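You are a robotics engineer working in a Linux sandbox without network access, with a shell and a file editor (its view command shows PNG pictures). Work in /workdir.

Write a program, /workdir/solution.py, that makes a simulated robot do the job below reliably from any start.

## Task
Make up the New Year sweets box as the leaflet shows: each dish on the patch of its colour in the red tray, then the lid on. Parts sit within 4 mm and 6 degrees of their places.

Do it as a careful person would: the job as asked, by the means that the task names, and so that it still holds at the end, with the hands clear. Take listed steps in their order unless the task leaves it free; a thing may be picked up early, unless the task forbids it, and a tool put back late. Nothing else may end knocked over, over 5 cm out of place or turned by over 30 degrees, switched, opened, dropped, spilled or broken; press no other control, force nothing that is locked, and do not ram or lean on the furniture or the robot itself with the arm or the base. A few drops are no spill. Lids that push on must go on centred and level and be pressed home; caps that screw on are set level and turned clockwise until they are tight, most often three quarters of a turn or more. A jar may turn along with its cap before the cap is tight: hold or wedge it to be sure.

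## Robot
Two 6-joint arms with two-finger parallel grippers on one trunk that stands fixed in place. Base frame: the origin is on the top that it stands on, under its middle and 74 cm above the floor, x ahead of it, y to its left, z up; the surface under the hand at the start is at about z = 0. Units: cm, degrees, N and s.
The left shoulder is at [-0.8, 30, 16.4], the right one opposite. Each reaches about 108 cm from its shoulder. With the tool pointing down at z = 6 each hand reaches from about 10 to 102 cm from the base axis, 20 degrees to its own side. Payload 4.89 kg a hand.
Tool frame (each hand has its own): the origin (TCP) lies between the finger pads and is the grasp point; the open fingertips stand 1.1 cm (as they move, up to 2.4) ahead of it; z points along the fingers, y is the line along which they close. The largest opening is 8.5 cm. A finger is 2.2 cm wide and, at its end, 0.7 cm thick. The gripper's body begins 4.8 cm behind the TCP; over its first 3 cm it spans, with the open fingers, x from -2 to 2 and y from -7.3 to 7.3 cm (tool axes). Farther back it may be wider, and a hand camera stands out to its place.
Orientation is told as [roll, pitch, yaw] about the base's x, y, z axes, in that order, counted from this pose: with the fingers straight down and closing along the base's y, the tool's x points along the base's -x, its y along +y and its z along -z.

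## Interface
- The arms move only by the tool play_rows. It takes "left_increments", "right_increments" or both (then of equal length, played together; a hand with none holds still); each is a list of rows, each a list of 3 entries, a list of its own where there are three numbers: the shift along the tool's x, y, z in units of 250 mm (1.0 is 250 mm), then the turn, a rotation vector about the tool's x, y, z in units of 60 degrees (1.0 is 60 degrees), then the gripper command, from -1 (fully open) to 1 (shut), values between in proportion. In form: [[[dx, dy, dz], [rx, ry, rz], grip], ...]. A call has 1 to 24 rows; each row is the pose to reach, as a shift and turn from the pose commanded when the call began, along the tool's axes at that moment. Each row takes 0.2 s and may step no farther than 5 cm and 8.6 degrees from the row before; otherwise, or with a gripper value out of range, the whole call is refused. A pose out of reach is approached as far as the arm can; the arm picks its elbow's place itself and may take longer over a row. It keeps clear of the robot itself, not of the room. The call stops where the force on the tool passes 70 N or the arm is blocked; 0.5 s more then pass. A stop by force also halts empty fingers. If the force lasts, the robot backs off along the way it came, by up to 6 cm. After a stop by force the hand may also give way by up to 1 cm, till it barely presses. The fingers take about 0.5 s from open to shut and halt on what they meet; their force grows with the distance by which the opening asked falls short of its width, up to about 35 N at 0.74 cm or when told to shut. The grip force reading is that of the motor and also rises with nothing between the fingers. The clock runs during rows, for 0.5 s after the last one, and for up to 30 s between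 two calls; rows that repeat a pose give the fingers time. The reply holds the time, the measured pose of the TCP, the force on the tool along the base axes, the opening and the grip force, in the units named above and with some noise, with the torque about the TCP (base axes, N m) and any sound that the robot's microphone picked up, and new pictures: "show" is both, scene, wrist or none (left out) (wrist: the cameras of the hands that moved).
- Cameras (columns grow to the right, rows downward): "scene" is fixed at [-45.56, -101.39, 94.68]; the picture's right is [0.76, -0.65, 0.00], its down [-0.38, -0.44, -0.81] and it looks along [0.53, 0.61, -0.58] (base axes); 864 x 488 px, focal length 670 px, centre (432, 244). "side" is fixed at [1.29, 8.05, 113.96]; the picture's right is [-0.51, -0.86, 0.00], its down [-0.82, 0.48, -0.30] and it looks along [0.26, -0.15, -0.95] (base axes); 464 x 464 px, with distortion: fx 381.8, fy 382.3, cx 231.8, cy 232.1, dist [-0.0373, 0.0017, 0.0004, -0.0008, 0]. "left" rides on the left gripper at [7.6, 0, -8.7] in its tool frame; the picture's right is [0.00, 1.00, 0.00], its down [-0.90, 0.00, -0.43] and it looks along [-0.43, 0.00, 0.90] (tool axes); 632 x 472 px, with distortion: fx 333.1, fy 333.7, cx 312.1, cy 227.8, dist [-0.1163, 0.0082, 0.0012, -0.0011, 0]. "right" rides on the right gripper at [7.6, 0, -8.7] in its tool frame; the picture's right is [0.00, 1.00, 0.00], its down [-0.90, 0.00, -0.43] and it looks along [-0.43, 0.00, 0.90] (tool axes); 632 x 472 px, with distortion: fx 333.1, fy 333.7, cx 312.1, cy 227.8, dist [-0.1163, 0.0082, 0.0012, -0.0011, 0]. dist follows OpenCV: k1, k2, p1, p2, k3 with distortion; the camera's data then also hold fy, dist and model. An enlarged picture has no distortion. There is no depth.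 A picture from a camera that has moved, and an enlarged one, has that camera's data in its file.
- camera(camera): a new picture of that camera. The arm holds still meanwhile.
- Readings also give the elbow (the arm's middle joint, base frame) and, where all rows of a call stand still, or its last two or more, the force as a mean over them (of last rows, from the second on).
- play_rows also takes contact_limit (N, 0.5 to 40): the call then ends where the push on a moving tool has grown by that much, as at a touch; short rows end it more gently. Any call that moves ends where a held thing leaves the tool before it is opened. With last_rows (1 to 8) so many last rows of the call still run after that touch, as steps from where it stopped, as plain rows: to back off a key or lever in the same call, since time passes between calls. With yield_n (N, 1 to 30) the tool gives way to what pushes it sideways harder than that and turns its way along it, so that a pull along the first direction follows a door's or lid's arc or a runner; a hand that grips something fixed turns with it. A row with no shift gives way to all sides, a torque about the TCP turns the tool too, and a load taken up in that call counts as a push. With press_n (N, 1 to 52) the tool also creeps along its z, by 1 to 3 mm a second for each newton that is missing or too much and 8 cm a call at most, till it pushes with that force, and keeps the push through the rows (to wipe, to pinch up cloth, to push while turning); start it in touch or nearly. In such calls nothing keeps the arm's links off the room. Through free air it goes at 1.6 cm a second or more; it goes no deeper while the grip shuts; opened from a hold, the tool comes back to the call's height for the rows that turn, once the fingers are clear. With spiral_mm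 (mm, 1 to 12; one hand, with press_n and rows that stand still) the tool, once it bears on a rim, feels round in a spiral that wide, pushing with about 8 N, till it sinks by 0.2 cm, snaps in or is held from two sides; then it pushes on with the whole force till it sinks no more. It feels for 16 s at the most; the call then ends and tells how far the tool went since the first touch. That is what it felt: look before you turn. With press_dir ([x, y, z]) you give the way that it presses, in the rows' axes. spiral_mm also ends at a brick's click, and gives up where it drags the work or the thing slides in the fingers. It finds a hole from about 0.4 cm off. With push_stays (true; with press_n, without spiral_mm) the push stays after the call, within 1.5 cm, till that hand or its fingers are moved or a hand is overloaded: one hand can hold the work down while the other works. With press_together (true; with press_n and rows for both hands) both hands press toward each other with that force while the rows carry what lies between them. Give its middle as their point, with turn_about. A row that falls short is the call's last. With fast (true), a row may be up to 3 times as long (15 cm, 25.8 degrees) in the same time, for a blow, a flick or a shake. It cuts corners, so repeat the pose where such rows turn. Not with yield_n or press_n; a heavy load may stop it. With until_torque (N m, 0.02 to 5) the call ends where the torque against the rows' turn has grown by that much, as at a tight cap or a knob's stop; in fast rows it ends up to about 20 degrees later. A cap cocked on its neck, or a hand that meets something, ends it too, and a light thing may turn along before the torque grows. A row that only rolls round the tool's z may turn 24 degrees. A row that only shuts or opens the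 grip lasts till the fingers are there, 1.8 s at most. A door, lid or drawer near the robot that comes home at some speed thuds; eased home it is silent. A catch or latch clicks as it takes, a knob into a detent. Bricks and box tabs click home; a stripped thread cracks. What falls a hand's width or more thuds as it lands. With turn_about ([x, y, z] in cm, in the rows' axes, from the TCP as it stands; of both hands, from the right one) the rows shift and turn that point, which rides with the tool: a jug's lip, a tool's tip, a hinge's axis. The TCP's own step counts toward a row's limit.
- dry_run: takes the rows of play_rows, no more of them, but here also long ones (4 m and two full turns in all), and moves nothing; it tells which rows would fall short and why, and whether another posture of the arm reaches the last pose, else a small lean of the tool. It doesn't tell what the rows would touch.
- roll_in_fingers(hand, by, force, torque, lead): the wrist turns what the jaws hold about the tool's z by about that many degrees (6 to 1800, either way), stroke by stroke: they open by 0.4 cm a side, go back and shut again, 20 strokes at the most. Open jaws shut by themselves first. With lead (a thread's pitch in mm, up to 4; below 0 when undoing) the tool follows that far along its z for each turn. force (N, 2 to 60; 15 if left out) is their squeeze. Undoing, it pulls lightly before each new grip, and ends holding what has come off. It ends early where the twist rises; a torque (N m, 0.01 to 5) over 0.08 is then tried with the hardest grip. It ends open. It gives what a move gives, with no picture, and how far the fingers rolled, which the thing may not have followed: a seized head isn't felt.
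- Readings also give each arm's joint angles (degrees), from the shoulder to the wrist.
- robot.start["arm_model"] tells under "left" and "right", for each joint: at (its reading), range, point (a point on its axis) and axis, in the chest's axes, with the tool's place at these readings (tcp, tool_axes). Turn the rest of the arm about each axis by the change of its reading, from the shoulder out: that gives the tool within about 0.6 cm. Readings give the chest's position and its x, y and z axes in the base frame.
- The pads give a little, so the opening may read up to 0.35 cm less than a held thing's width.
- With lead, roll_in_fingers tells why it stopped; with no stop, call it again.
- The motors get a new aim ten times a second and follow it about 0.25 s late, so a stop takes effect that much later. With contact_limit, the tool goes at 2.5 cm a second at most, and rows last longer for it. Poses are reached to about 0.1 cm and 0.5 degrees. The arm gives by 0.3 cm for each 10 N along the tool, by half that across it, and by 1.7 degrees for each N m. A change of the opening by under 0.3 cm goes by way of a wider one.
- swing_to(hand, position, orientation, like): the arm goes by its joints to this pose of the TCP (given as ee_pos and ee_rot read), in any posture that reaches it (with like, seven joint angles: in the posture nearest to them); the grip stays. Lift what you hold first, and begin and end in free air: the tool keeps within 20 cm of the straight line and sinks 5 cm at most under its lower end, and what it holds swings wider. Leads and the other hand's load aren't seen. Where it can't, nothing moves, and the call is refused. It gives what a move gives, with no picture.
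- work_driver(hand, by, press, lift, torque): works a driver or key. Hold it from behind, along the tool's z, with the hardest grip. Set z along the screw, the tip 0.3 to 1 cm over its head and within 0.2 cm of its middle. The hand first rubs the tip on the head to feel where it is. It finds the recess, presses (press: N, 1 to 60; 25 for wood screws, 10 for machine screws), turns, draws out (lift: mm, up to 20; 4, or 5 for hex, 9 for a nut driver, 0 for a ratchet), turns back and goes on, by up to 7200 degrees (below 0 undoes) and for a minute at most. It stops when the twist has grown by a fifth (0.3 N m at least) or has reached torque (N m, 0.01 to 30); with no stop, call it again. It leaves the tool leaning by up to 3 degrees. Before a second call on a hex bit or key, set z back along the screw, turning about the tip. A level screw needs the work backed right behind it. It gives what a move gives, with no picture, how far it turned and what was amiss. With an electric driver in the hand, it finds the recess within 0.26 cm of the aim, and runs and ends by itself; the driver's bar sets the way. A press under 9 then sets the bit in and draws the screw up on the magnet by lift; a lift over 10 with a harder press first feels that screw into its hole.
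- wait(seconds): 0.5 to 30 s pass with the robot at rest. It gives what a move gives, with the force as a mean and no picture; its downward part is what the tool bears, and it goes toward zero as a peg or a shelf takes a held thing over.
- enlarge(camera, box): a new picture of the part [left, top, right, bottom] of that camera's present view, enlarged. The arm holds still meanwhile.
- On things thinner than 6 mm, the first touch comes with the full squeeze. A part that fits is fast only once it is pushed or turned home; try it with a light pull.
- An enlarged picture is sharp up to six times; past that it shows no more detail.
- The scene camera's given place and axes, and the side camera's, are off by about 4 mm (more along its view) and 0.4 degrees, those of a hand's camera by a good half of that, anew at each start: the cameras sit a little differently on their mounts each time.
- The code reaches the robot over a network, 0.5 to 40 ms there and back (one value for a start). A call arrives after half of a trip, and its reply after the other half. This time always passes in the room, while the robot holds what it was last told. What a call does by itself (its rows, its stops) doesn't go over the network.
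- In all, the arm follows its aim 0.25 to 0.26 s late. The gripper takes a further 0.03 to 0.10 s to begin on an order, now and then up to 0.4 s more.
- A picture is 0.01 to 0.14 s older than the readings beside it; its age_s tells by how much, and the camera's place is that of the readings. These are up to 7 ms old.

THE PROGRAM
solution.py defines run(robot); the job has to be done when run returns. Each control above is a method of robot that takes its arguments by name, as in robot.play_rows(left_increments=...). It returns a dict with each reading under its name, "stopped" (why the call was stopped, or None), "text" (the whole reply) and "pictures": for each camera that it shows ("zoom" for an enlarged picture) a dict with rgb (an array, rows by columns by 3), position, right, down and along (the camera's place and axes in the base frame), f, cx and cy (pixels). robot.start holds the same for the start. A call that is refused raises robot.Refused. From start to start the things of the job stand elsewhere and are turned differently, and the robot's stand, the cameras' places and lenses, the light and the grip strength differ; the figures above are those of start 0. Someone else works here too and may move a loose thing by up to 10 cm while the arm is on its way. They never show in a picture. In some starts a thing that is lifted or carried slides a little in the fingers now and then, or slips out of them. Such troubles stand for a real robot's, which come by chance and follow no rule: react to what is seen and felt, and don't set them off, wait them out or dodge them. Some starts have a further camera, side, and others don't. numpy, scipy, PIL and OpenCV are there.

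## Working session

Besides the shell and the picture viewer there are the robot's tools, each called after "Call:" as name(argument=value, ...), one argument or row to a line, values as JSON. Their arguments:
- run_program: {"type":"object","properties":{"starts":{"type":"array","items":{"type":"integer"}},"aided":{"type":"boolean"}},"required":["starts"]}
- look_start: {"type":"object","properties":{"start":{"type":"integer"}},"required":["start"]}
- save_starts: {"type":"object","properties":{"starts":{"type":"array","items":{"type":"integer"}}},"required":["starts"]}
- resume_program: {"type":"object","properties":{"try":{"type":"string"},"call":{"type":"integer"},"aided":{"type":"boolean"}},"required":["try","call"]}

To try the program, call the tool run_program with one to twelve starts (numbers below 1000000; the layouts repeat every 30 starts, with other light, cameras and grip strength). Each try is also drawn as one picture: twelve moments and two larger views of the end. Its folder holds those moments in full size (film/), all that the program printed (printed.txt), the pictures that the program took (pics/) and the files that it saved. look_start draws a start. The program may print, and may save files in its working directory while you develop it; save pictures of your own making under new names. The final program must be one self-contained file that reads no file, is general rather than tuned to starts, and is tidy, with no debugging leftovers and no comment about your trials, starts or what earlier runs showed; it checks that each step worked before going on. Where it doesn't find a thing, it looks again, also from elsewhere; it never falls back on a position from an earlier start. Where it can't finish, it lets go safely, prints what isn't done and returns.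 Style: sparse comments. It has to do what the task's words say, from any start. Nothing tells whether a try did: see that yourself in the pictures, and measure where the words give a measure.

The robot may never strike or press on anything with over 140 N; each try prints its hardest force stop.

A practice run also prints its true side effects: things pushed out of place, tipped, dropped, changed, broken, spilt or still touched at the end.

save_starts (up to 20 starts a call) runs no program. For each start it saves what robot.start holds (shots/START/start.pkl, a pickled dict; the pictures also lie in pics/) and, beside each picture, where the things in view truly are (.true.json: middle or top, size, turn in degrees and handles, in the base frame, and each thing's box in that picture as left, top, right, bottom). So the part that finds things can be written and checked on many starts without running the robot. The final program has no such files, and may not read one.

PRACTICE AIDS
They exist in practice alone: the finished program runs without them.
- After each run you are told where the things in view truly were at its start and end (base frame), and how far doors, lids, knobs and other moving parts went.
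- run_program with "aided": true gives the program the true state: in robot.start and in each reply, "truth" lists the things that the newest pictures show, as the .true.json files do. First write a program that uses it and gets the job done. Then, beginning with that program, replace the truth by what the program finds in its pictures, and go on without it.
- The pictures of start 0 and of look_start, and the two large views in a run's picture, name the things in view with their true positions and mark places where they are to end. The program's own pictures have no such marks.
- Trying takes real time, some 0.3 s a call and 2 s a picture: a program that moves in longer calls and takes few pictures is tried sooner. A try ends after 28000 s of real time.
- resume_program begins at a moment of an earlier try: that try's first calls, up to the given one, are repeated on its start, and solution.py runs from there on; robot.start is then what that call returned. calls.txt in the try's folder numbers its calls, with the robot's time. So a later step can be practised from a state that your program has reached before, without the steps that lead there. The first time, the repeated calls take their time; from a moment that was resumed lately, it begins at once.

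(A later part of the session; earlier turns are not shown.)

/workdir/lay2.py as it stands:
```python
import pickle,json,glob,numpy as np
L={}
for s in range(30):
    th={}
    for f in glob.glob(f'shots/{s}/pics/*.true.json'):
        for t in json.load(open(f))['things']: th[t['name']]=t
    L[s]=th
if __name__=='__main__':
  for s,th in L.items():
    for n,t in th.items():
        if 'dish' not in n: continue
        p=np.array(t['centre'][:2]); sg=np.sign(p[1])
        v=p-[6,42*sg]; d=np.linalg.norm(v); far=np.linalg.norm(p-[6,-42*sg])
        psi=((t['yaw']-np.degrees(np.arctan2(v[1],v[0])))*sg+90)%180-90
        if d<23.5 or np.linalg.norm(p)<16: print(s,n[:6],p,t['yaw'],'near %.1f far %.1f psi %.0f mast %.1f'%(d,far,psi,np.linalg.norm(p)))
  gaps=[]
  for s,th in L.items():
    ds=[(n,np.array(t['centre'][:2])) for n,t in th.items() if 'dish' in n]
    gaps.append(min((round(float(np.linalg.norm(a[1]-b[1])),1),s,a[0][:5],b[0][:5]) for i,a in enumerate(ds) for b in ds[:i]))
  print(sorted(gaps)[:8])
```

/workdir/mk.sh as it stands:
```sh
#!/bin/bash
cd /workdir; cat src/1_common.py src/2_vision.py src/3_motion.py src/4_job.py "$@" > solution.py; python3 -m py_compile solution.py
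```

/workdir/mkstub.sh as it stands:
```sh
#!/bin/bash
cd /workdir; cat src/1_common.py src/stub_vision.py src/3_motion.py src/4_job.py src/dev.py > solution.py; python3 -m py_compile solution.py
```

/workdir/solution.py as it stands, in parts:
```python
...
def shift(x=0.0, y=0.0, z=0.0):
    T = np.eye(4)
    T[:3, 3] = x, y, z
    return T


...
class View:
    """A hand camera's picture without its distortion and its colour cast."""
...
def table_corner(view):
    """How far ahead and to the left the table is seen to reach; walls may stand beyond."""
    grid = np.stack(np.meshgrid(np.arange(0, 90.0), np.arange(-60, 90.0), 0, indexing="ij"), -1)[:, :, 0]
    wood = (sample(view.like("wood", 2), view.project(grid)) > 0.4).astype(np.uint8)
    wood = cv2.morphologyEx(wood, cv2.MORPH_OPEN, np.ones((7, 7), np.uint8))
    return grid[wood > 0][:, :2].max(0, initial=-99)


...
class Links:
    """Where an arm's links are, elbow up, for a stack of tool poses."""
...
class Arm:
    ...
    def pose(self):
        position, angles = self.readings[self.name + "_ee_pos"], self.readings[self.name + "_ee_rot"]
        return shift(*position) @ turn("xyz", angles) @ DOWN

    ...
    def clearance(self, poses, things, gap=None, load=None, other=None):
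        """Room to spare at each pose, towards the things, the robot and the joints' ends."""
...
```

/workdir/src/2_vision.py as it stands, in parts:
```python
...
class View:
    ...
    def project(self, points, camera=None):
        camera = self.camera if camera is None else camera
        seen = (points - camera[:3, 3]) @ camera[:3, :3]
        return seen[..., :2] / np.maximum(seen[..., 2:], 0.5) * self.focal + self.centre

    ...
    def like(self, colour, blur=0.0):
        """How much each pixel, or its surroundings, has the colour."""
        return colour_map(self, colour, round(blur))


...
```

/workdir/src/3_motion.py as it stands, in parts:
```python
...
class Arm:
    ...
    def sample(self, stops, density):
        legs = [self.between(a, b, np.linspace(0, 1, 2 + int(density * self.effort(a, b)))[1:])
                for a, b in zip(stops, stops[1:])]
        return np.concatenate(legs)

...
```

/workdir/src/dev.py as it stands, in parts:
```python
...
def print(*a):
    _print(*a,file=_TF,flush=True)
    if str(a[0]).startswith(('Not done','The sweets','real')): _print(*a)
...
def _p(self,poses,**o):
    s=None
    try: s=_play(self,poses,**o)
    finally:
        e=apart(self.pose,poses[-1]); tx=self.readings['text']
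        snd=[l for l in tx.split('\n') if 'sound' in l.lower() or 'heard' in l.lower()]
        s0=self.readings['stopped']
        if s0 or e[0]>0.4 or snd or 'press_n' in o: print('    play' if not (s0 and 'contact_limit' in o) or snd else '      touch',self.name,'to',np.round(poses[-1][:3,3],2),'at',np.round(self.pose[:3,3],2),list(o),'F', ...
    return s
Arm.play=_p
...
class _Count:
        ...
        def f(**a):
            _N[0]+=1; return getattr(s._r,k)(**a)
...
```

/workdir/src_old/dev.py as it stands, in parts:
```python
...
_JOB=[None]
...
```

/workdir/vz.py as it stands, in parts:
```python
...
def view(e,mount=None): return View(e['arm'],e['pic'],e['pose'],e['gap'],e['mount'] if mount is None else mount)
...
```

Call:
run_program(
  starts=[120,126,128,130,132,133,134],
)

```text
start 120: the program ran to its end; ended at 391 s after 282 calls; force stops 0; side effects: none; picture: runs/035_start120/film.png
truly, at the start (base frame, cm): pink petal dish middle [13.9, -16.7, 1.9], turned -17.0 degrees; yellow petal dish middle [22.3, 25.6, 1.9], turned -102.0 degrees; green petal dish middle [36.3, 9.9, 1.9], turned 163.0 degrees; blue petal dish middle [20.6, -30.6, 1.9], turned -98.0 degrees; purple petal dish middle [11.8, 6.2, 1.9], turned -99.0 degrees; round centre dish middle [43.2, 25.6, 1.9], turned 164.0 degrees; gift tray lid middle [37.4, -35.1, 3.6], turned 0.0 degrees; leaflet middle [62.4, -8.0, 13.3], turned -90.0 degrees; round gift tray middle [32.0, -8.0, 1.1], turned -90.0 degrees
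truly, at the end (base frame, cm): pink petal dish middle [37.9, -8.0, 2.5], turned 0.0 degrees; yellow petal dish middle [33.8, -2.4, 2.5], turned 72.0 degrees; green petal dish middle [27.3, -4.7, 2.5], turned 144.0 degrees; blue petal dish middle [27.3, -11.5, 2.5], turned -143.0 degrees; purple petal dish middle [33.9, -13.6, 2.5], turned -72.0 degrees; round centre dish middle [32.1, -8.0, 2.5], turned 164.0 degrees; gift tray lid middle [32.1, -8.1, 4.2], turned 0.0 degrees
the left arm stopped: stopped in row 16 (left hand): the arm was blocked (forearm on something outside); the commanded pose is now the measured one
the left arm stopped: stopped in row 3 (left hand): the arm was blocked (forearm on something outside); the commanded pose is now the measured one
The sweets box is made up.

start 126: the program ran to its end; ended at 491 s after 360 calls; force stops 0; side effects: none; picture: runs/035_start126/film.png
truly, at the start (base frame, cm): pink petal dish middle [11.2, 1.8, 1.9], turned -37.0 degrees; yellow petal dish middle [23.7, 49.1, 1.9], turned -156.0 degrees; green petal dish middle [36.2, 29.6, 1.9], turned -160.0 degrees; blue petal dish middle [24.0, -24.6, 1.9], turned 178.0 degrees; purple petal dish middle [18.0, 29.5, 1.9], turned -4.0 degrees; round centre dish middle [39.3, 54.5, 1.9], turned 47.0 degrees; gift tray lid middle [44.4, -18.5, 3.6], turned -86.0 degrees; leaflet middle [57.3, 18.1, 13.3], turned -87.0 degrees; round gift tray middle [32.0, 12.0, 1.1], turned -90.0 degrees
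truly, at the end (base frame, cm): pink petal dish middle [37.8, 12.0, 2.5], turned 1.0 degrees; yellow petal dish middle [33.8, 17.6, 2.5], turned 72.0 degrees; green petal dish middle [27.2, 15.4, 2.5], turned 145.0 degrees; blue petal dish middle [27.3, 8.5, 2.5], turned -144.0 degrees; purple petal dish middle [33.9, 6.4, 2.5], turned -72.0 degrees; round centre dish middle [32.0, 12.0, 2.5], turned 43.0 degrees; gift tray lid middle [32.0, 11.9, 4.2], turned -86.0 degrees
the purple part has slipped from the fingers
the centre part lies otherwise than it had been seen
the centre part lies otherwise than it had been seen
the centre part has slipped from the fingers
The sweets box is made up.

start 128: the program ran to its end; ended at 439 s after 323 calls; force stops 0; side effects: none; picture: runs/035_start128/film.png
truly, at the start (base frame, cm): pink petal dish middle [12.5, -25.1, 1.9], turned -16.0 degrees; yellow petal dish middle [23.5, 22.1, 1.9], turned 155.0 degrees; green petal dish middle [37.9, 11.5, 1.9], turned -104.0 degrees; blue petal dish middle [19.9, -42.9, 1.9], turned -172.0 degrees; purple petal dish middle [48.5, 22.6, 1.9], turned -44.0 degrees; round centre dish middle [32.7, 36.9, 1.9], turned -136.0 degrees; gift tray lid middle [41.9, -31.7, 3.6], turned -88.0 degrees; leaflet middle [62.4, -8.0, 13.3], turned -90.0 degrees; matcha biscuit pack middle [34.2, -85.9, 1.1], turned -84.0 degrees; matcha biscuit pack middle [45.3, -85.8, 1.1], turned -99.0 degrees; strawberry biscuit pack middle [23.6, -85.6, 1.1], turned -79.0 degrees; round gift tray middle [32.0, -8.0, 1.1], turned -90.0 degrees; matcha biscuit pack middle [34.2, -97.8, 1.1], turned -91.0 degrees; blueberry biscuit pack middle [45.0, -97.6, 1.1], turned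 -80.0 degrees; strawberry biscuit pack middle [23.8, -97.1, 1.1], turned -95.0 degrees
truly, at the end (base frame, cm): pink petal dish middle [37.9, -7.9, 2.5], turned 1.0 degrees; yellow petal dish middle [33.9, -2.4, 2.5], turned 71.0 degrees; green petal dish middle [27.3, -4.5, 2.5], turned 144.0 degrees; blue petal dish middle [27.2, -11.5, 2.5], turned -144.0 degrees; purple petal dish middle [33.9, -13.4, 2.5], turned -72.0 degrees; round centre dish middle [32.0, -8.0, 2.5], turned -134.0 degrees; gift tray lid middle [32.1, -8.1, 4.2], turned -88.0 degrees
the centre part has slipped in the fingers
the centre part has slipped from the fingers
The sweets box is made up.

start 130: the program ran to its end; ended at 450 s after 318 calls; force stops 0; side effects: none; picture: runs/035_start130/film.png
truly, at the start (base frame, cm): pink petal dish middle [10.3, -13.1, 1.9], turned -80.0 degrees; yellow petal dish middle [36.3, 27.3, 1.9], turned -140.0 degrees; green petal dish middle [26.8, 12.0, 1.9], turned 115.0 degrees; blue petal dish middle [29.6, -47.8, 1.9], turned 34.0 degrees; purple petal dish middle [13.6, 29.1, 1.9], turned -150.0 degrees; round centre dish middle [49.5, 23.2, 1.9], turned -8.0 degrees; gift tray lid middle [56.2, -40.3, 3.6], turned 12.0 degrees; leaflet middle [57.6, -5.4, 13.3], turned -85.0 degrees; round gift tray middle [32.0, -8.0, 1.1], turned -90.0 degrees
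truly, at the end (base frame, cm): pink petal dish middle [37.8, -7.8, 2.5], turned 0.0 degrees; yellow petal dish middle [33.8, -2.4, 2.5], turned 72.0 degrees; green petal dish middle [27.3, -4.5, 2.5], turned 144.0 degrees; blue petal dish middle [27.2, -11.3, 2.5], turned -144.0 degrees; purple petal dish middle [33.8, -13.5, 2.5], turned -72.0 degrees; round centre dish middle [32.0, -8.0, 2.5], turned -4.0 degrees; gift tray lid middle [32.1, -8.0, 4.2], turned 9.0 degrees
the lid part has slipped from the fingers
The sweets box is made up.

start 132: the program ran to its end; ended at 410 s after 293 calls; force stops 0; side effects: none; picture: runs/035_start132/film.png
truly, at the start (base frame, cm): pink petal dish middle [18.3, -7.2, 1.9], turned 42.0 degrees; yellow petal dish middle [37.4, 49.9, 1.9], turned -83.0 degrees; green petal dish middle [41.0, 31.1, 1.9], turned -158.0 degrees; blue petal dish middle [12.1, -24.6, 1.9], turned 112.0 degrees; purple petal dish middle [14.8, 12.0, 1.9], turned -14.0 degrees; round centre dish middle [28.9, 30.6, 1.9], turned -101.0 degrees; gift tray lid middle [41.8, -16.6, 3.6], turned -91.0 degrees; leaflet middle [62.4, 12.0, 13.3], turned -90.0 degrees; round gift tray middle [32.0, 12.0, 1.1], turned -90.0 degrees
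truly, at the end (base frame, cm): pink petal dish middle [37.8, 12.1, 2.5], turned 1.0 degrees; yellow petal dish middle [33.7, 17.6, 2.5], turned 72.0 degrees; green petal dish middle [27.2, 15.4, 2.5], turned 144.0 degrees; blue petal dish middle [27.2, 8.5, 2.5], turned -144.0 degrees; purple petal dish middle [33.8, 6.4, 2.5], turned -72.0 degrees; round centre dish middle [32.0, 12.0, 2.5], turned -99.0 degrees; gift tray lid middle [32.0, 12.0, 4.2], turned -91.0 degrees
The sweets box is made up.

start 133: the program ran to its end; ended at 538 s after 384 calls; force stops 0; side effects: none; picture: runs/035_start133/film.png
truly, at the start (base frame, cm): pink petal dish middle [19.4, -15.2, 1.9], turned 112.0 degrees; yellow petal dish middle [19.9, 35.7, 1.9], turned 3.0 degrees; green petal dish middle [47.6, 37.2, 1.9], turned -44.0 degrees; blue petal dish middle [22.2, -33.6, 1.9], turned -110.0 degrees; purple petal dish middle [9.2, 14.3, 1.9], turned 21.0 degrees; round centre dish middle [45.1, 22.9, 1.9], turned 179.0 degrees; gift tray lid middle [40.8, -22.8, 3.6], turned -84.0 degrees; leaflet middle [62.4, 2.0, 13.3], turned -90.0 degrees; round gift tray middle [32.0, 2.0, 1.1], turned -90.0 degrees
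truly, at the end (base frame, cm): pink petal dish middle [37.8, 2.0, 2.5], turned 0.0 degrees; yellow petal dish middle [34.0, 7.5, 2.5], turned 71.0 degrees; green petal dish middle [27.3, 5.5, 2.5], turned 143.0 degrees; blue petal dish middle [27.3, -1.5, 2.5], turned -144.0 degrees; purple petal dish middle [33.7, -3.6, 2.5], turned -73.0 degrees; round centre dish middle [32.0, 1.9, 2.5], turned 178.0 degrees; gift tray lid middle [32.1, 2.0, 4.2], turned -82.0 degrees
the top of the yellow part was not felt
the yellow part lies otherwise than it had been seen
the pink part has slipped from the fingers
the green part has slipped from the fingers
The sweets box is made up.

start 134: the program ran to its end; ended at 422 s after 300 calls; force stops 0; side effects: none; picture: runs/035_start134/film.png
truly, at the start (base frame, cm): pink petal dish middle [19.0, -13.0, 1.9], turned -40.0 degrees; yellow petal dish middle [30.5, 37.2, 1.9], turned -22.0 degrees; green petal dish middle [42.8, 23.4, 1.9], turned -70.0 degrees; blue petal dish middle [20.6, -30.6, 1.9], turned 80.0 degrees; purple petal dish middle [7.7, 21.5, 1.9], turned 153.0 degrees; round centre dish middle [41.4, 38.9, 1.9], turned -28.0 degrees; gift tray lid middle [42.5, -19.0, 3.6], turned -90.0 degrees; leaflet middle [62.4, 7.0, 13.3], turned -90.0 degrees
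truly, at the end (base frame, cm): pink petal dish middle [37.8, 7.0, 2.5], turned 0.0 degrees; yellow petal dish middle [33.8, 12.6, 2.5], turned 72.0 degrees; green petal dish middle [27.4, 10.4, 2.5], turned 144.0 degrees; blue petal dish middle [27.3, 3.5, 2.5], turned -144.0 degrees; purple petal dish middle [33.8, 1.4, 2.5], turned -72.0 degrees; round centre dish middle [32.0, 7.0, 2.5], turned -27.0 degrees; gift tray lid middle [32.2, 6.9, 4.2], turned -90.0 degrees
The sweets box is made up.
```

```bash
cd /workdir; ls runs/035_start120 runs/035_start120/film; ls runs/035_start120/pics | head -40; ls runs/035_start120/pics | wc -l; head -70 runs/035_start120/calls.txt; grep -v "play_rows$\|dry_run$\|camera$" runs/035_start120/calls.txt | head
```

```text
runs/035_start120:
calls.txt
film
film.png
pics
printed.txt
solution.py

runs/035_start120/film:
00_0s.png
01_23s.png
02_44s.png
03_73s.png
04_94s.png
05_116s.png
06_147s.png
07_174s.png
08_219s.png
09_273s.png
10_321s.png
11_391s.png
000_left.json
000_left.png
000_right.json
000_right.png
000_scene.json
000_scene.png
000_side.json
000_side.png
008_left.json
008_left.png
012_left.json
012_left.png
015_left.json
015_left.png
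019_left.json
019_left.png
025_right.json
025_right.png
028_right.json
028_right.png
032_right.json
032_right.png
035_right.json
035_right.png
039_right.json
039_right.png
042_right.json
042_right.png
046_right.json
046_right.png
052_left.json
052_left.png
055_left.json
055_left.png
059_left.json
059_left.png
063_left.json
063_left.png
074_left.json
074_left.png
140
1 1.2 s play_rows
2 2.3 s play_rows
3 2.4 s dry_run
4 5.7 s play_rows
5 5.8 s dry_run
6 8.7 s play_rows
7 8.8 s camera
8 9.4 s dry_run
9 11.4 s play_rows
10 11.4 s camera
11 12.2 s dry_run
12 14.1 s play_rows
13 14.2 s camera
14 15.0 s dry_run
15 17.4 s play_rows
16 17.4 s camera
17 18.2 s dry_run
18 20.7 s play_rows
19 20.8 s dry_run
20 23.1 s play_rows
21 23.2 s camera
22 23.8 s dry_run
23 25.7 s play_rows
24 25.7 s camera
25 26.4 s dry_run
26 28.4 s play_rows
27 28.4 s camera
28 29.9 s dry_run
29 31.9 s play_rows
30 31.9 s camera
31 32.6 s dry_run
32 36.0 s play_rows
33 36.0 s camera
34 36.7 s dry_run
35 40.0 s play_rows
36 40.0 s camera
37 40.7 s dry_run
38 44.3 s play_rows
39 44.3 s camera
40 45.0 s dry_run
41 49.1 s play_rows
42 49.2 s dry_run
43 53.1 s play_rows
44 53.2 s camera
45 54.2 s dry_run
46 57.7 s play_rows
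47 57.8 s camera
48 58.5 s dry_run
49 62.1 s play_rows
50 62.1 s camera
51 62.9 s dry_run
52 66.2 s play_rows
53 66.3 s camera
54 73.1 s play_rows
55 73.1 s dry_run
56 77.2 s play_rows
57 77.2 s dry_run
58 78.4 s play_rows
59 78.5 s dry_run
60 79.7 s play_rows
61 80.8 s play_rows
62 80.8 s camera
63 82.5 s play_rows
64 82.5 s camera
65 84.2 s play_rows
66 85.9 s play_rows
67 87.6 s play_rows
68 88.7 s play_rows
69 88.7 s camera
70 89.2 s dry_run
```

View /workdir/runs/035_start120/film.png

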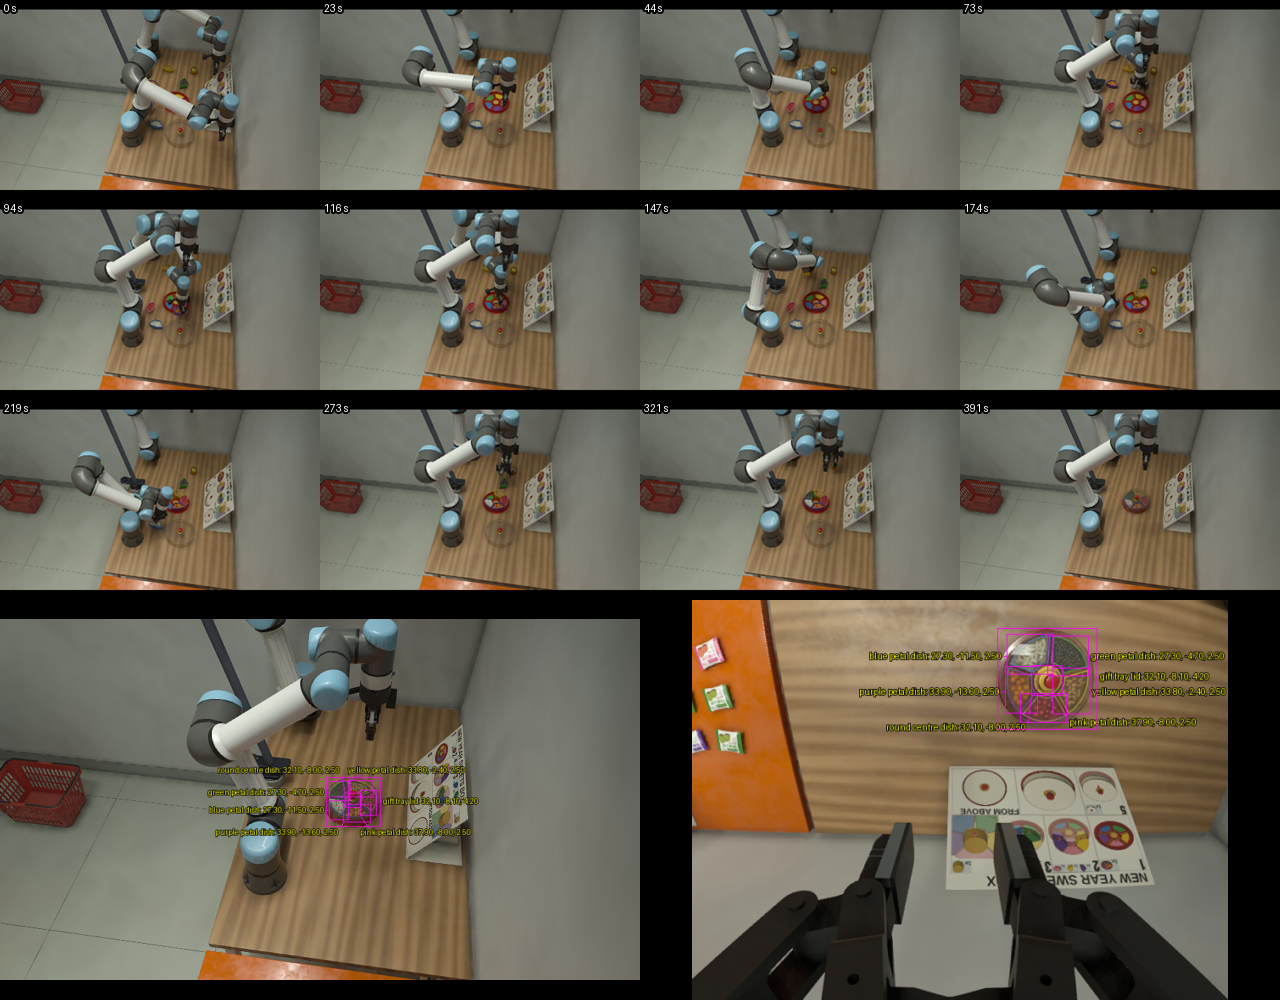

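```bash
cd /workdir && export OMP_NUM_THREADS=1 OPENBLAS_NUM_THREADS=1 && cat runs/035_start120/pics/008_left.json; echo; cat > t46.py <<'E'
import json,glob,sys
from PIL import Image
exec(open('runs/035_start120/solution.py').read())
np.set_printoptions(precision=1,suppress=True,linewidth=200)
M=shift(7.6,0,-8.7); M[:3,:3]=np.transpose([[0,1,0],[-0.902,0,-0.431],[-0.431,0,0.902]])
def load(f):
    p=json.load(open(f[:-4]+'.json')); p['rgb']=np.array(Image.open(f).convert('RGB'))
    C=shift(*p['position']); C[:3,:3]=np.transpose([p[a] for a in('right','down','along')])
    T=C@np.linalg.inv(M); v=View('left' if 'left' in f else 'right',p,T,8.5,np.zeros(6)); v.tool=T; return v
if __name__=='__main__':
  for d in sorted(glob.glob('runs/03[45]_start*')):
    F=[f for f in sorted(glob.glob(d+'/pics/*.png')) if '/000_' not in f][:7]
    print(d,[table_corner(load(f)).tolist() for f in F])
E
python3 t46.py; python3 - <<'E'
import re
s=open('src/dev.py').read()
if 'BLOCKED' not in s:
    s=s.replace("        s0=self.readings['stopped']\n","        s0=self.readings['stopped']\n        if s0 and 'blocked' in s0: print('    BLOCKED',s0,self.readings[self.name+'_ee_pos'],self.readings[self.name+'_ee_rot'],self.readings[self.name+'_joint angles'],self.readings[self.name+'_elbow'],Links(self,self.pose[None]).balls[0][:7].tolist(),self.clearance([self.pose],_JOB[0].things))\n")
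    open('src/dev.py','w').write(s)
E
./mk.sh src/dev.py
```

```text
{"position": [30.62, 30.98, 42.37], "right": [-0.0009, 1.0, -0.0011], "down": [0.9022, 0.0013, 0.4312], "along": [0.4312, -0.0007, -0.9022], "f": 333.1, "cx": 312.1, "cy": 227.8, "fy": 333.7, "dist": [-0.1163, 0.0082, 0.0012, -0.0011, 0], "model": "radial", "age_s": 0.027}
runs/034_start136 [[68.0, 61.0], [69.0, 61.0], [48.0, 60.0], [54.0, 61.0], [68.0, 16.0], [68.0, 47.0], [49.0, 37.0]]
runs/034_start138 [[73.0, 62.0], [73.0, 62.0], [49.0, 62.0], [55.0, 62.0], [74.0, 19.0], [74.0, 50.0], [50.0, 36.0]]
runs/034_start140 [[73.0, 57.0], [73.0, 57.0], [49.0, 57.0], [56.0, 57.0], [73.0, 19.0], [73.0, 51.0], [49.0, 37.0]]
runs/034_start141 [[73.0, 61.0], [74.0, 61.0], [49.0, 61.0], [55.0, 62.0], [74.0, 19.0], [74.0, 51.0], [49.0, 36.0]]
runs/034_start142 [[73.0, 61.0], [73.0, 61.0], [49.0, 61.0], [54.0, 61.0], [73.0, 17.0], [73.0, 40.0], [49.0, 36.0]]
runs/034_start143 [[73.0, 62.0], [73.0, 62.0], [49.0, 62.0], [55.0, 62.0], [73.0, 19.0], [73.0, 50.0], [49.0, 37.0]]
runs/034_start144 [[73.0, 61.0], [73.0, 61.0], [50.0, 61.0], [56.0, 62.0], [73.0, 18.0], [73.0, 50.0], [49.0, 37.0]]
runs/034_start145 [[73.0, 62.0], [74.0, 61.0], [49.0, 61.0], [55.0, 62.0], [74.0, 19.0], [73.0, 50.0], [50.0, 36.0]]
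runs/035_start120 [[73.0, 54.0], [73.0, 51.0], [49.0, 53.0], [55.0, 53.0], [73.0, 19.0], [74.0, 51.0], [49.0, 37.0]]
runs/035_start126 [[72.0, 72.0], [72.0, 71.0], [48.0, 60.0], [55.0, 72.0], [73.0, 9.0], [73.0, 37.0], [48.0, 35.0]]
runs/035_start128 [[73.0, 52.0], [73.0, 52.0], [49.0, 52.0], [55.0, 52.0], [73.0, 17.0], [73.0, 50.0], [50.0, 37.0]]
runs/035_start130 [[73.0, 52.0], [73.0, 52.0], [47.0, 52.0], [55.0, 52.0], [73.0, 16.0], [73.0, 50.0], [49.0, 35.0]]
runs/035_start132 [[73.0, 71.0], [73.0, 71.0], [49.0, 61.0], [55.0, 71.0], [73.0, 19.0], [73.0, 40.0], [49.0, 37.0]]
runs/035_start133 [[73.0, 62.0], [73.0, 62.0], [49.0, 61.0], [56.0, 62.0], [73.0, 19.0], [73.0, 50.0], [49.0, 36.0]]
runs/035_start134 [[73.0, 66.0], [73.0, 66.0], [49.0, 61.0], [55.0, 67.0], [73.0, 19.0], [74.0, 51.0], [49.0, 37.0]]
```

Call:
run_program(
  starts=[120,133],
  aided=true,
)

```text
start 120: the program ran to its end; ended at 406 s after 293 calls; force stops 0; side effects: none; picture: runs/036_start120/film.png
truly, at the start (base frame, cm): pink petal dish middle [13.9, -16.7, 1.9], turned -17.0 degrees; yellow petal dish middle [22.3, 25.6, 1.9], turned -102.0 degrees; green petal dish middle [36.3, 9.9, 1.9], turned 163.0 degrees; blue petal dish middle [20.6, -30.6, 1.9], turned -98.0 degrees; purple petal dish middle [11.8, 6.2, 1.9], turned -99.0 degrees; round centre dish middle [43.2, 25.6, 1.9], turned 164.0 degrees; gift tray lid middle [37.4, -35.1, 3.6], turned 0.0 degrees; leaflet middle [62.4, -8.0, 13.3], turned -90.0 degrees; round gift tray middle [32.0, -8.0, 1.1], turned -90.0 degrees
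truly, at the end (base frame, cm): pink petal dish middle [37.9, -7.8, 2.5], turned 0.0 degrees; yellow petal dish middle [33.9, -2.4, 2.5], turned 72.0 degrees; green petal dish middle [27.3, -4.5, 2.5], turned 144.0 degrees; blue petal dish middle [27.4, -11.4, 2.5], turned -145.0 degrees; purple petal dish middle [33.7, -13.4, 2.5], turned -72.0 degrees; round centre dish middle [32.0, -8.0, 2.5], turned 164.0 degrees; gift tray lid middle [32.1, -8.0, 4.2], turned 0.0 degrees
The sweets box is made up.
real 563 s cpu 49 s looks 66

start 133: the program ran to its end; ended at 475 s after 334 calls; force stops 0; side effects: none; picture: runs/036_start133/film.png
truly, at the start (base frame, cm): pink petal dish middle [19.4, -15.2, 1.9], turned 112.0 degrees; yellow petal dish middle [19.9, 35.7, 1.9], turned 3.0 degrees; green petal dish middle [47.6, 37.2, 1.9], turned -44.0 degrees; blue petal dish middle [22.2, -33.6, 1.9], turned -110.0 degrees; purple petal dish middle [9.2, 14.3, 1.9], turned 21.0 degrees; round centre dish middle [45.1, 22.9, 1.9], turned 179.0 degrees; gift tray lid middle [40.8, -22.8, 3.6], turned -84.0 degrees; leaflet middle [62.4, 2.0, 13.3], turned -90.0 degrees; round gift tray middle [32.0, 2.0, 1.1], turned -90.0 degrees
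truly, at the end (base frame, cm): pink petal dish middle [37.9, 1.9, 2.5], turned 0.0 degrees; yellow petal dish middle [33.9, 7.5, 2.5], turned 71.0 degrees; green petal dish middle [27.3, 5.5, 2.5], turned 143.0 degrees; blue petal dish middle [27.3, -1.5, 2.5], turned -144.0 degrees; purple petal dish middle [33.7, -3.6, 2.5], turned -72.0 degrees; round centre dish middle [32.0, 2.0, 2.5], turned 177.0 degrees; gift tray lid middle [32.1, 1.9, 4.2], turned -84.0 degrees
The sweets box is made up.
real 703 s cpu 63 s looks 80
```

```bash
cd /workdir && grep -n -B6 -A6 "BLOCKED" runs/036_start120/trace.txt | cut -c1-900; grep -n "corner" runs/036_start120/trace.txt | cut -c1-200; grep -h "corner" runs/03[012]_*/trace.txt | sed 's/.*tray \(\[[^]]*\]\).*corner \(\[[^]]*\]\).*/\1 \2/' | sort | uniq -c; echo; grep -v "^ " runs/036_start133/trace.txt | head -40; grep -l "blocked" runs/*/trace.txt runs/*/printed.txt
```

```text
14-  [11] t=53 call 44 look left run/work/calibrate [32.3 -8.1 26.8] gap 8.51
15-  [12] t=58 call 47 look left run/work/calibrate [ 33.2 -11.   12.7] gap 8.51
16-  [13] t=62 call 50 look left run/work/calibrate [35.2 -8.1 12.9] gap 8.51
17-  [14] t=67 call 53 look left run/work/calibrate [33.1 -4.9 12.8] gap 8.51
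18-   tray [32.   -7.96]  ERR [-0.    0.04  0.  ] yaw 0.0 tilt 0.0/0 leaflet [53.05 -8.06] corner [74. 54.] [array([-0.03, -0.08,  0.17, -0.07,  0.33,  0.07]), array([ 0.14, -0.02,  0.51, -0.03, -0.05, -0.16])]
19-pick ['purple'] t=67
20:    BLOCKED stopped in row 16 (left hand): the arm was blocked (forearm on something outside); the commanded pose is now the measured one [11.88, 5.75, 11.86] [0.2, 0.3, -8.5] [59.3, -11.1, 0.0, 135.2, 123.8, 89.8, 50.8] [1.14, 48.59, 58.22] [[11.992831740367395, 5.647725242742812, 36.059520839727256], [6.891265205170334, 14.248330026293283, 36.119656055085734], [12.911797413211, 17.81949117246759, 36.119656055085734], [18.41628400341961, 21.084552791826958, 36.119656055085734], [1.8627413406442868, 48.99176074999443, 58.11529128781479], [-4.157790867396379, 45.42059960382012, 58.11529128781479], [-10.006307869493025, 41.95147163325079, 58.11529128781479]] [0.71]
21-    play left to [11.81  5.85 12.  ] at [11.88  5.75 11.86] [] F [0.1, 0.3, -0.3] M [0.0, 0.01, -0.01] gap 7.22 stopped in row 16 (left hand): the arm was blocked (forearm on somethi []
22-the left arm stopped: stopped in row 16 (left hand): the arm was blocked (forearm on something outside); the commanded pose is now the measured one
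23-pick ['purple'] t=78
24:    BLOCKED stopped in row 3 (left hand): the arm was blocked (forearm on something outside); the commanded pose is now the measured one [11.8, 5.81, 11.76] [0.1, 0.6, -8.4] [59.2, -11.1, 0.0, 135.3, 123.8, 89.6, 50.8] [1.14, 48.59, 58.22] [[12.044528117640667, 5.731196265324778, 35.95863624196793], [6.921193315989015, 14.318691972710894, 36.038373220905356], [12.932631417387705, 17.90514034861875, 36.038373220905356], [18.428803395809368, 21.18417886373451, 36.038373220905356], [1.8308217470130037, 49.00494437653333, 58.10989359146622], [-4.180616354385687, 45.418496000625474, 58.10989359146622], [-10.020299081458703, 41.93451757831498, 58.10989359146622]] [0.7]
25-    play left to [11.81  5.85 12.  ] at [11.8   5.81 11.76] [] F [0.3, -0.1, 0.6] M [-0.01, 0.01, -0.01] gap 7.22 stopped in row 3 (left hand): the arm was blocked (forearm on somethin []
26-the left arm stopped: stopped in row 3 (left hand): the arm was blocked (forearm on something outside); the commanded pose is now the measured one
27-pick ['purple'] t=80
28:    BLOCKED stopped in row 3 (left hand): the arm was blocked (forearm on something outside); the commanded pose is now the measured one [11.85, 5.81, 11.77] [0.1, 0.4, -8.2] [59.2, -11.1, 0.0, 135.3, 123.9, 89.8, 51.0] [1.14, 48.59, 58.22] [[12.0111947638886, 5.744098251998579, 35.96937340527033], [6.8933085356781785, 14.335019964870703, 36.02685973752734], [12.907053102968387, 17.917599521473388, 36.02685973752734], [18.40533385020515, 21.193100830367275, 36.02685973752734], [1.8283404678534865, 49.01936464951818, 58.10722051964507], [-4.185404099436722, 45.43678509291549, 58.10722051964507], [-10.027327393375783, 41.95656495221574, 58.10722051964507]] [0.68]
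29-    play left to [11.81  5.85 12.  ] at [11.85  5.81 11.77] [] F [0.1, 0.3, 0.2] M [-0.02, 0.0, 0.01] gap 7.22 stopped in row 3 (left hand): the arm was blocked (forearm on somethin []
30-the left arm stopped: stopped in row 3 (left hand): the arm was blocked (forearm on something outside); the commanded pose is now the measured one
31-pick ['purple'] t=81
32:    BLOCKED stopped in row 3 (left hand): the arm was blocked (forearm on something outside); the commanded pose is now the measured one [11.88, 5.78, 11.81] [0.2, 0.2, -8.4] [59.3, -11.1, 0.0, 135.3, 124.0, 89.9, 50.8] [1.14, 48.59, 58.22] [[11.95122686539456, 5.68409233403295, 36.00970513153528], [6.853954568246251, 14.287312918924162, 36.058803974989225], [12.876281568118536, 17.855446535622015, 36.058803974989225], [18.38240911085891, 21.11774012803148, 36.058803974989225], [1.8636195232361406, 48.9982970873349, 58.11428252792215], [-4.158707476636144, 45.43016347063705, 58.11428252792215], [-10.008967990797792, 41.96397652870199, 58.11428252792215]] [0.7]
33-    play left to [11.81  5.85 12.  ] at [11.88  5.78 11.81] [] F [-0.2, 0.1, 0.2] M [0.0, -0.02, 0.03] gap 7.22 stopped in row 3 (left hand): the arm was blocked (forearm on somethin []
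34-the left arm stopped: stopped in row 3 (left hand): the arm was blocked (forearm on something outside); the commanded pose is now the measured one
35-pick ['purple'] t=82
36:    BLOCKED stopped in row 3 (left hand): the arm was blocked (forearm on something outside); the commanded pose is now the measured one [11.93, 5.86, 11.82] [0.4, 0.3, -8.7] [59.3, -11.1, 0.0, 135.2, 123.7, 90.0, 50.6] [1.14, 48.59, 58.22] [[12.029694343020928, 5.6738315777509305, 36.01907854354225], [6.916946456502768, 14.267562390943823, 36.10625514179608], [12.93278662476694, 17.84662191404473, 36.10625514179608], [18.432983350037045, 21.11890490659413, 36.10625514179608], [1.846546644845736, 48.99811494359579, 58.11261252182217], [-4.169293523418437, 45.419055420494885, 58.11261252182217], [-10.01325254401792, 41.942254740911146, 58.11261252182217]] [0.7]
37-    play left to [11.81  5.85 12.  ] at [11.93  5.86 11.82] [] F [-0.2, 0.8, -0.4] M [-0.04, 0.02, 0.01] gap 7.22 stopped in row 3 (left hand): the arm was blocked (forearm on somethin []
38-the left arm stopped: stopped in row 3 (left hand): the arm was blocked (forearm on something outside); the commanded pose is now the measured one
39-pick ['purple'] t=84
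40:    BLOCKED stopped in row 3 (left hand): the arm was blocked (forearm on something outside); the commanded pose is now the measured one [11.84, 5.81, 11.8] [0.2, 0.4, -8.5] [59.3, -11.1, 0.0, 135.2, 123.7, 89.8, 50.7] [1.14, 48.59, 58.22] [[11.994603732455216, 5.701482376696939, 35.99926283198196], [6.8858102123566365, 14.297711848556927, 36.07045016318973], [12.903323317424324, 17.873957929343124, 36.07045016318973], [18.40504958491478, 21.14366863177622, 36.07045016318973], [1.8431950176778678, 49.01120756820866, 58.11007917368161], [-4.174318087389819, 45.43496148742246, 58.11007917368161], [-10.01990224659843, 41.960893866087304, 58.11007917368161]] [0.69]
41-    play left to [11.81  5.85 12.  ] at [11.84  5.81 11.8 ] [] F [-0.3, 0.1, 0.0] M [-0.03, -0.03, -0.01] gap 7.22 stopped in row 3 (left hand): the arm was blocked (forearm on somethin []
42-the left arm stopped: stopped in row 3 (left hand): the arm was blocked (forearm on something outside); the commanded pose is now the measured one
43-pick ['purple'] t=85
44:    BLOCKED stopped in row 3 (left hand): the arm was blocked (forearm on something outside); the commanded pose is now the measured one [11.86, 4.63, 11.71] [0.3, 0.1, -8.4] [60.4, -9.0, 0.0, 133.9, 124.6, 90.1, 52.0] [2.18, 47.47, 58.39] [[11.88327304180866, 4.49847896497628, 35.90963141419454], [6.948032730567462, 13.195645033280048, 35.96164536083827], [13.03613133418861, 16.650359984268945, 35.96164536083827], [18.602392914642234, 19.808956510887363, 35.96164536083827], [2.7311930687318977, 47.77810331184711, 58.377529074792974], [-3.3569055348892514, 44.32338836085822, 58.377529074792974], [-9.271058464121227, 40.96737955132615, 58.377529074792974]] [1.59]
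45-    play left to [11.81  5.85 12.  ] at [11.86  4.63 11.71] [] F [0.8, -0.2, -0.1] M [0.01, -0.01, 0.02] gap 7.22 stopped in row 3 (left hand): the arm was blocked (forearm on somethin []
46-the left arm stopped: stopped in row 3 (left hand): the arm was blocked (forearm on something outside); the commanded pose is now the measured one
47-pick ['purple'] t=88
48-  [15] t=90 call 72 look left advance/pick/confirm [11.8  6.  11.4] gap 7.22
49-      saw purple [11.81  6.09  0.  ] yaw -98.6 tilt 0.0  m 0 off seat 29.71 26.7  ERR [ 0.02 -0.03  0.  ] yaw 0.4 tilt 0.0/0
50-  [16] t=92 call 74 look left advance/pick/confirm [11.9  6.   6.1] gap 7.22
18:   tray [32.   -7.96]  ERR [-0.    0.04  0.  ] yaw 0.0 tilt 0.0/0 leaflet [53.05 -8.06] corner [74. 54.] [array([-0.03, -0.08,  0.17, -0.07,  0.33,  0.07]), array([ 0.14, -0.02,  0.51, -0.03, -0.05
      1 [26.98  2.03] [68. 62.]
      1 [27.  7.] [69. 67.]
      1 [31.97 -7.99] [73. 52.]
      1 [31.98 -2.99] [73. 57.]
      1 [31.98 12.  ] [73. 72.]
      1 [31.99  1.98] [74. 62.]
      1 [31.99 -7.99] [74. 52.]
      1 [31.99 12.  ] [73. 71.]
      1 [31.99 12.01] [73. 72.]
      1 [32.    6.98] [73. 66.]
      1 [32.   -8.03] [73. 55.]
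      1 [32.  2.] [74. 61.]
      1 [32.01  2.  ] [73. 61.]
      1 [32.01 -7.95] [74. 51.]
      1 [32.01 12.01] [73. 71.]
      1 [32.02  2.03] [74. 63.]
      1 [32.02  2.04] [74. 62.]
      1 [32.02 12.03] [73. 71.]
      1 [32.03  7.  ] [73. 67.]
      1 [32.04 11.95] [73. 71.]

survey [] t=2
calibrate [] t=30
pick ['purple'] t=68
slide ['purple'] t=68
pick ['purple'] t=90
place ['left', 'purple'] t=103
insert ['left', 'purple'] t=111
pick ['yellow'] t=124
slide ['yellow'] t=124
pick ['yellow'] t=147
place ['left', 'yellow'] t=163
insert ['left', 'yellow'] t=176
pick ['pink'] t=187
place ['right', 'pink'] t=205
insert ['right', 'pink'] t=225
pick ['blue'] t=236
slide ['blue'] t=236
pick ['blue'] t=257
place ['right', 'blue'] t=270
insert ['right', 'blue'] t=282
pick ['green'] t=291
place ['left', 'green'] t=316
insert ['left', 'green'] t=337
pick ['centre'] t=345
place ['left', 'centre'] t=360
the centre part has slipped from the fingers
recover ['left'] t=363
inspect ['centre'] t=364
review [] t=366
pick ['centre'] t=386
place ['left', 'centre'] t=403
insert ['left', 'centre'] t=408
review [] t=418
pick ['lid'] t=437
place ['right', 'lid'] t=449
insert ['right', 'lid'] t=454
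The sweets box is made up.
real 703 s cpu 63 s looks 80
runs/036_start120/trace.txt
runs/011_start8/printed.txt
runs/035_start120/printed.txt
```

View /workdir/runs/035_start120/pics/008_left.png

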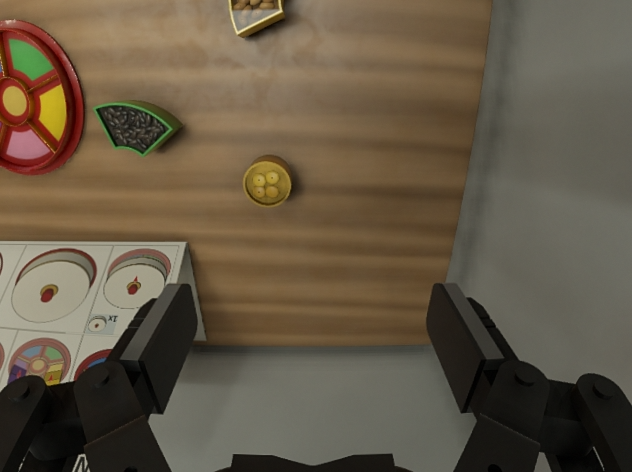

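```bash
cd /workdir && export OMP_NUM_THREADS=1 OPENBLAS_NUM_THREADS=1 && ./mk.sh; ls runs/*/log.pkl | wc -l; cat > t47.py <<'E'
import pickle,os
from t46 import *
S={}
TY={}
for d in sorted(glob.glob('runs/03[45]_start*')):
    F=[f for f in sorted(glob.glob(d+'/pics/*.png')) if '/000_' not in f][:7]; E=[]
    for f in F:
        p=json.load(open(f[:-4]+'.json')); v=load(f); E.append(dict(pic=p,png=np.fromfile(f,np.uint8),arm=v.hand,pose=v.tool,gap=8.5))
    S[d[5:]]=E
for f in sorted(glob.glob('runs/*/log.pkl')):
    try: L=pickle.load(open(f,'rb'))
    except Exception as e: continue
    E=[{k:e[k] for k in('pic','png','arm','pose','gap')} for e in L if 'survey' in e.get('stack',())][:7]
    if len(E)==7: S[f.split('/')[1]]=E
K=sorted(S); print(len(K))
for i in range(0,len(K),10): pickle.dump({k:S[k] for k in K[i:i+10]},open(f'surv{i//10}.pkl','wb'))
grid=np.stack(np.meshgrid(np.arange(0,90.0,.25),np.arange(0,90.0,.25),0,indexing="ij"),-1)[:,:,0]
out=[]
for n in ('008','015'):
    v=load(f'runs/035_start120/pics/{n}_left.png'); px=v.project(grid)
    out.append(np.hstack([sample(v.rgb,px).clip(0,255),np.dstack([255*sample(v.like('wood',2),px)]*3)]))
    for x in (25,35,45,55): print(n,x,[tuple(sample(v.hue,v.project(np.array([[[x+d,y,0.] for d in np.arange(-2,2,.2)]])))[0].mean(0).round(2).tolist()) for y in (50,51.5,52.5,53,54,55,57)].__repr__().replace('0000000','')[:0], *['(%.2f %.2f)'%tuple(sample(v.hue,v.project(np.array([[[x+d,y,0.] for d in np.arange(-2,2,.2)]])))[0].mean(0)) for y in (45,50,51.5,52.5,53,54,55,57)])
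Image.fromarray(np.vstack(out).astype(np.uint8)).save('edge1.png')
E
python3 t47.py
```

```text
51
56
008 25  (0.20 0.31) (0.20 0.33) (0.20 0.32) (0.02 0.11) (0.02 0.11) (0.01 0.11) (0.01 0.11) (0.01 0.10)
008 35  (0.21 0.33) (0.23 0.37) (0.21 0.34) (0.03 0.13) (0.02 0.12) (0.02 0.12) (0.01 0.12) (0.02 0.11)
008 45  (0.22 0.36) (0.23 0.39) (0.21 0.35) (0.02 0.12) (0.02 0.11) (0.02 0.11) (0.01 0.11) (0.01 0.10)
008 55  (0.24 0.41) (0.23 0.39) (0.21 0.35) (0.01 0.11) (0.01 0.11) (0.01 0.12) (0.02 0.11) (0.02 0.11)
015 25  (0.23 0.39) (0.22 0.38) (0.19 0.32) (0.02 0.12) (0.02 0.13) (0.02 0.13) (0.02 0.12) (0.02 0.12)
015 35  (0.23 0.38) (0.23 0.40) (0.19 0.34) (0.02 0.12) (0.02 0.12) (0.02 0.12) (0.02 0.12) (0.01 0.12)
015 45  (-0.01 0.10) (0.01 0.13) (0.01 0.11) (-0.01 0.12) (0.00 0.10) (-0.00 0.10) (-0.01 0.09) (-0.00 0.10)
015 55  (0.26 0.42) (-0.01 0.10) (-0.02 0.12) (-0.02 0.10) (-0.02 0.09) (-0.02 0.12) (0.01 0.12) (0.04 0.16)
```

View /workdir/edge1.png

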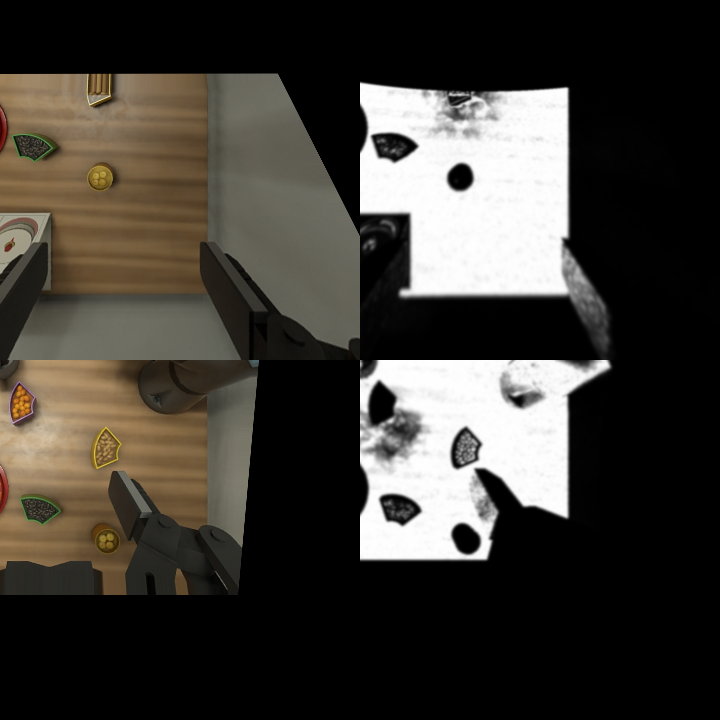

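```bash
cd /workdir && export OMP_NUM_THREADS=1 OPENBLAS_NUM_THREADS=1 && cat > t48.py <<'E'
import pickle,re,collections
from t46 import *
from lay2 import L
def tray(k):
    t=[t for t in L[k].values() if t['name']=='round gift tray']
    return np.array(t[0]['centre'][:2]) if t else np.array([32,{20:-3,17:12,4:7,11:12,14:7}.get(k,2)])
def tc(view,n):
    grid = np.stack(np.meshgrid(np.arange(0, 90.0), np.arange(-60, 90.0), 0, indexing="ij"), -1)[:, :, 0]
    wood = (sample(view.like("wood", 2), view.project(grid)) > 0.4).astype(np.uint8)
    return [grid[cv2.erode(wood,np.ones(s,np.uint8),borderValue=0)>0][:,k].max(initial=-99) for k,s in enumerate([(1,n),(n,1)])]
C=collections.defaultdict(collections.Counter)
for f in sorted(glob.glob('surv*.pkl')):
    for name,E in pickle.load(open(f,'rb')).items():
        k=int(name.split('start')[1])%30; true=tray(k)+[42,60]
        V=[View(e['arm'],dict(e['pic'],rgb=cv2.imdecode(e['png'],1)[:,:,::-1]),e['pose'],e['gap'],np.zeros(6)) for e in E]
        R={'old':[table_corner(v) for v in V]}|{n:[tc(v,n) for v in V] for n in (11,15,19,23,27)}
        for key,r in R.items():
            e=(np.max(r,0)-true).round().astype(int); C[key,'x'][int(e[0])]+=1; C[key,'y'][int(e[1])]+=1
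            e=(np.array(r[0])-true).round().astype(int); C[key,'first x'][int(e[0])]+=1; C[key,'first y'][int(e[1])]+=1
for k,c in C.items(): print(k,sorted(c.items()))
E
time python3 t48.py
```

```text
('old', 'x') [(-1, 31), (0, 25)]
('old', 'y') [(-1, 13), (0, 36), (1, 4), (2, 2), (3, 1)]
('old', 'first x') [(-2, 8), (-1, 39), (0, 9)]
('old', 'first y') [(-1, 20), (0, 34), (2, 2)]
(11, 'x') [(-1, 32), (0, 22), (5, 2)]
(11, 'y') [(-1, 14), (0, 40), (1, 1), (4, 1)]
(11, 'first x') [(-10, 2), (-9, 2), (-2, 7), (-1, 38), (0, 7)]
(11, 'first y') [(-1, 20), (0, 36)]
(15, 'x') [(-1, 41), (0, 15)]
(15, 'y') [(-1, 15), (0, 40), (1, 1)]
(15, 'first x') [(-13, 2), (-12, 2), (-2, 8), (-1, 40), (0, 4)]
(15, 'first y') [(-1, 20), (0, 36)]
(19, 'x') [(-1, 44), (0, 12)]
(19, 'y') [(-1, 16), (0, 39), (1, 1)]
(19, 'first x') [(-20, 1), (-15, 5), (-13, 2), (-4, 1), (-3, 1), (-2, 8), (-1, 35), (0, 3)]
(19, 'first y') [(-1, 21), (0, 35)]
(23, 'x') [(-1, 46), (0, 10)]
(23, 'y') [(-1, 16), (0, 39), (1, 1)]
(23, 'first x') [(-22, 1), (-16, 2), (-15, 11), (-2, 8), (-1, 32), (0, 2)]
(23, 'first y') [(-1, 22), (0, 34)]
(27, 'x') [(-2, 4), (-1, 43), (0, 9)]
(27, 'y') [(-1, 16), (0, 39), (1, 1)]
(27, 'first x') [(-22, 1), (-21, 1), (-18, 1), (-16, 4), (-15, 12), (-10, 1), (-2, 5), (-1, 29), (0, 2)]
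(27, 'first y') [(-1, 22), (0, 34)]
real	0m13.606s
user	0m15.409s
sys	0m0.840s
```

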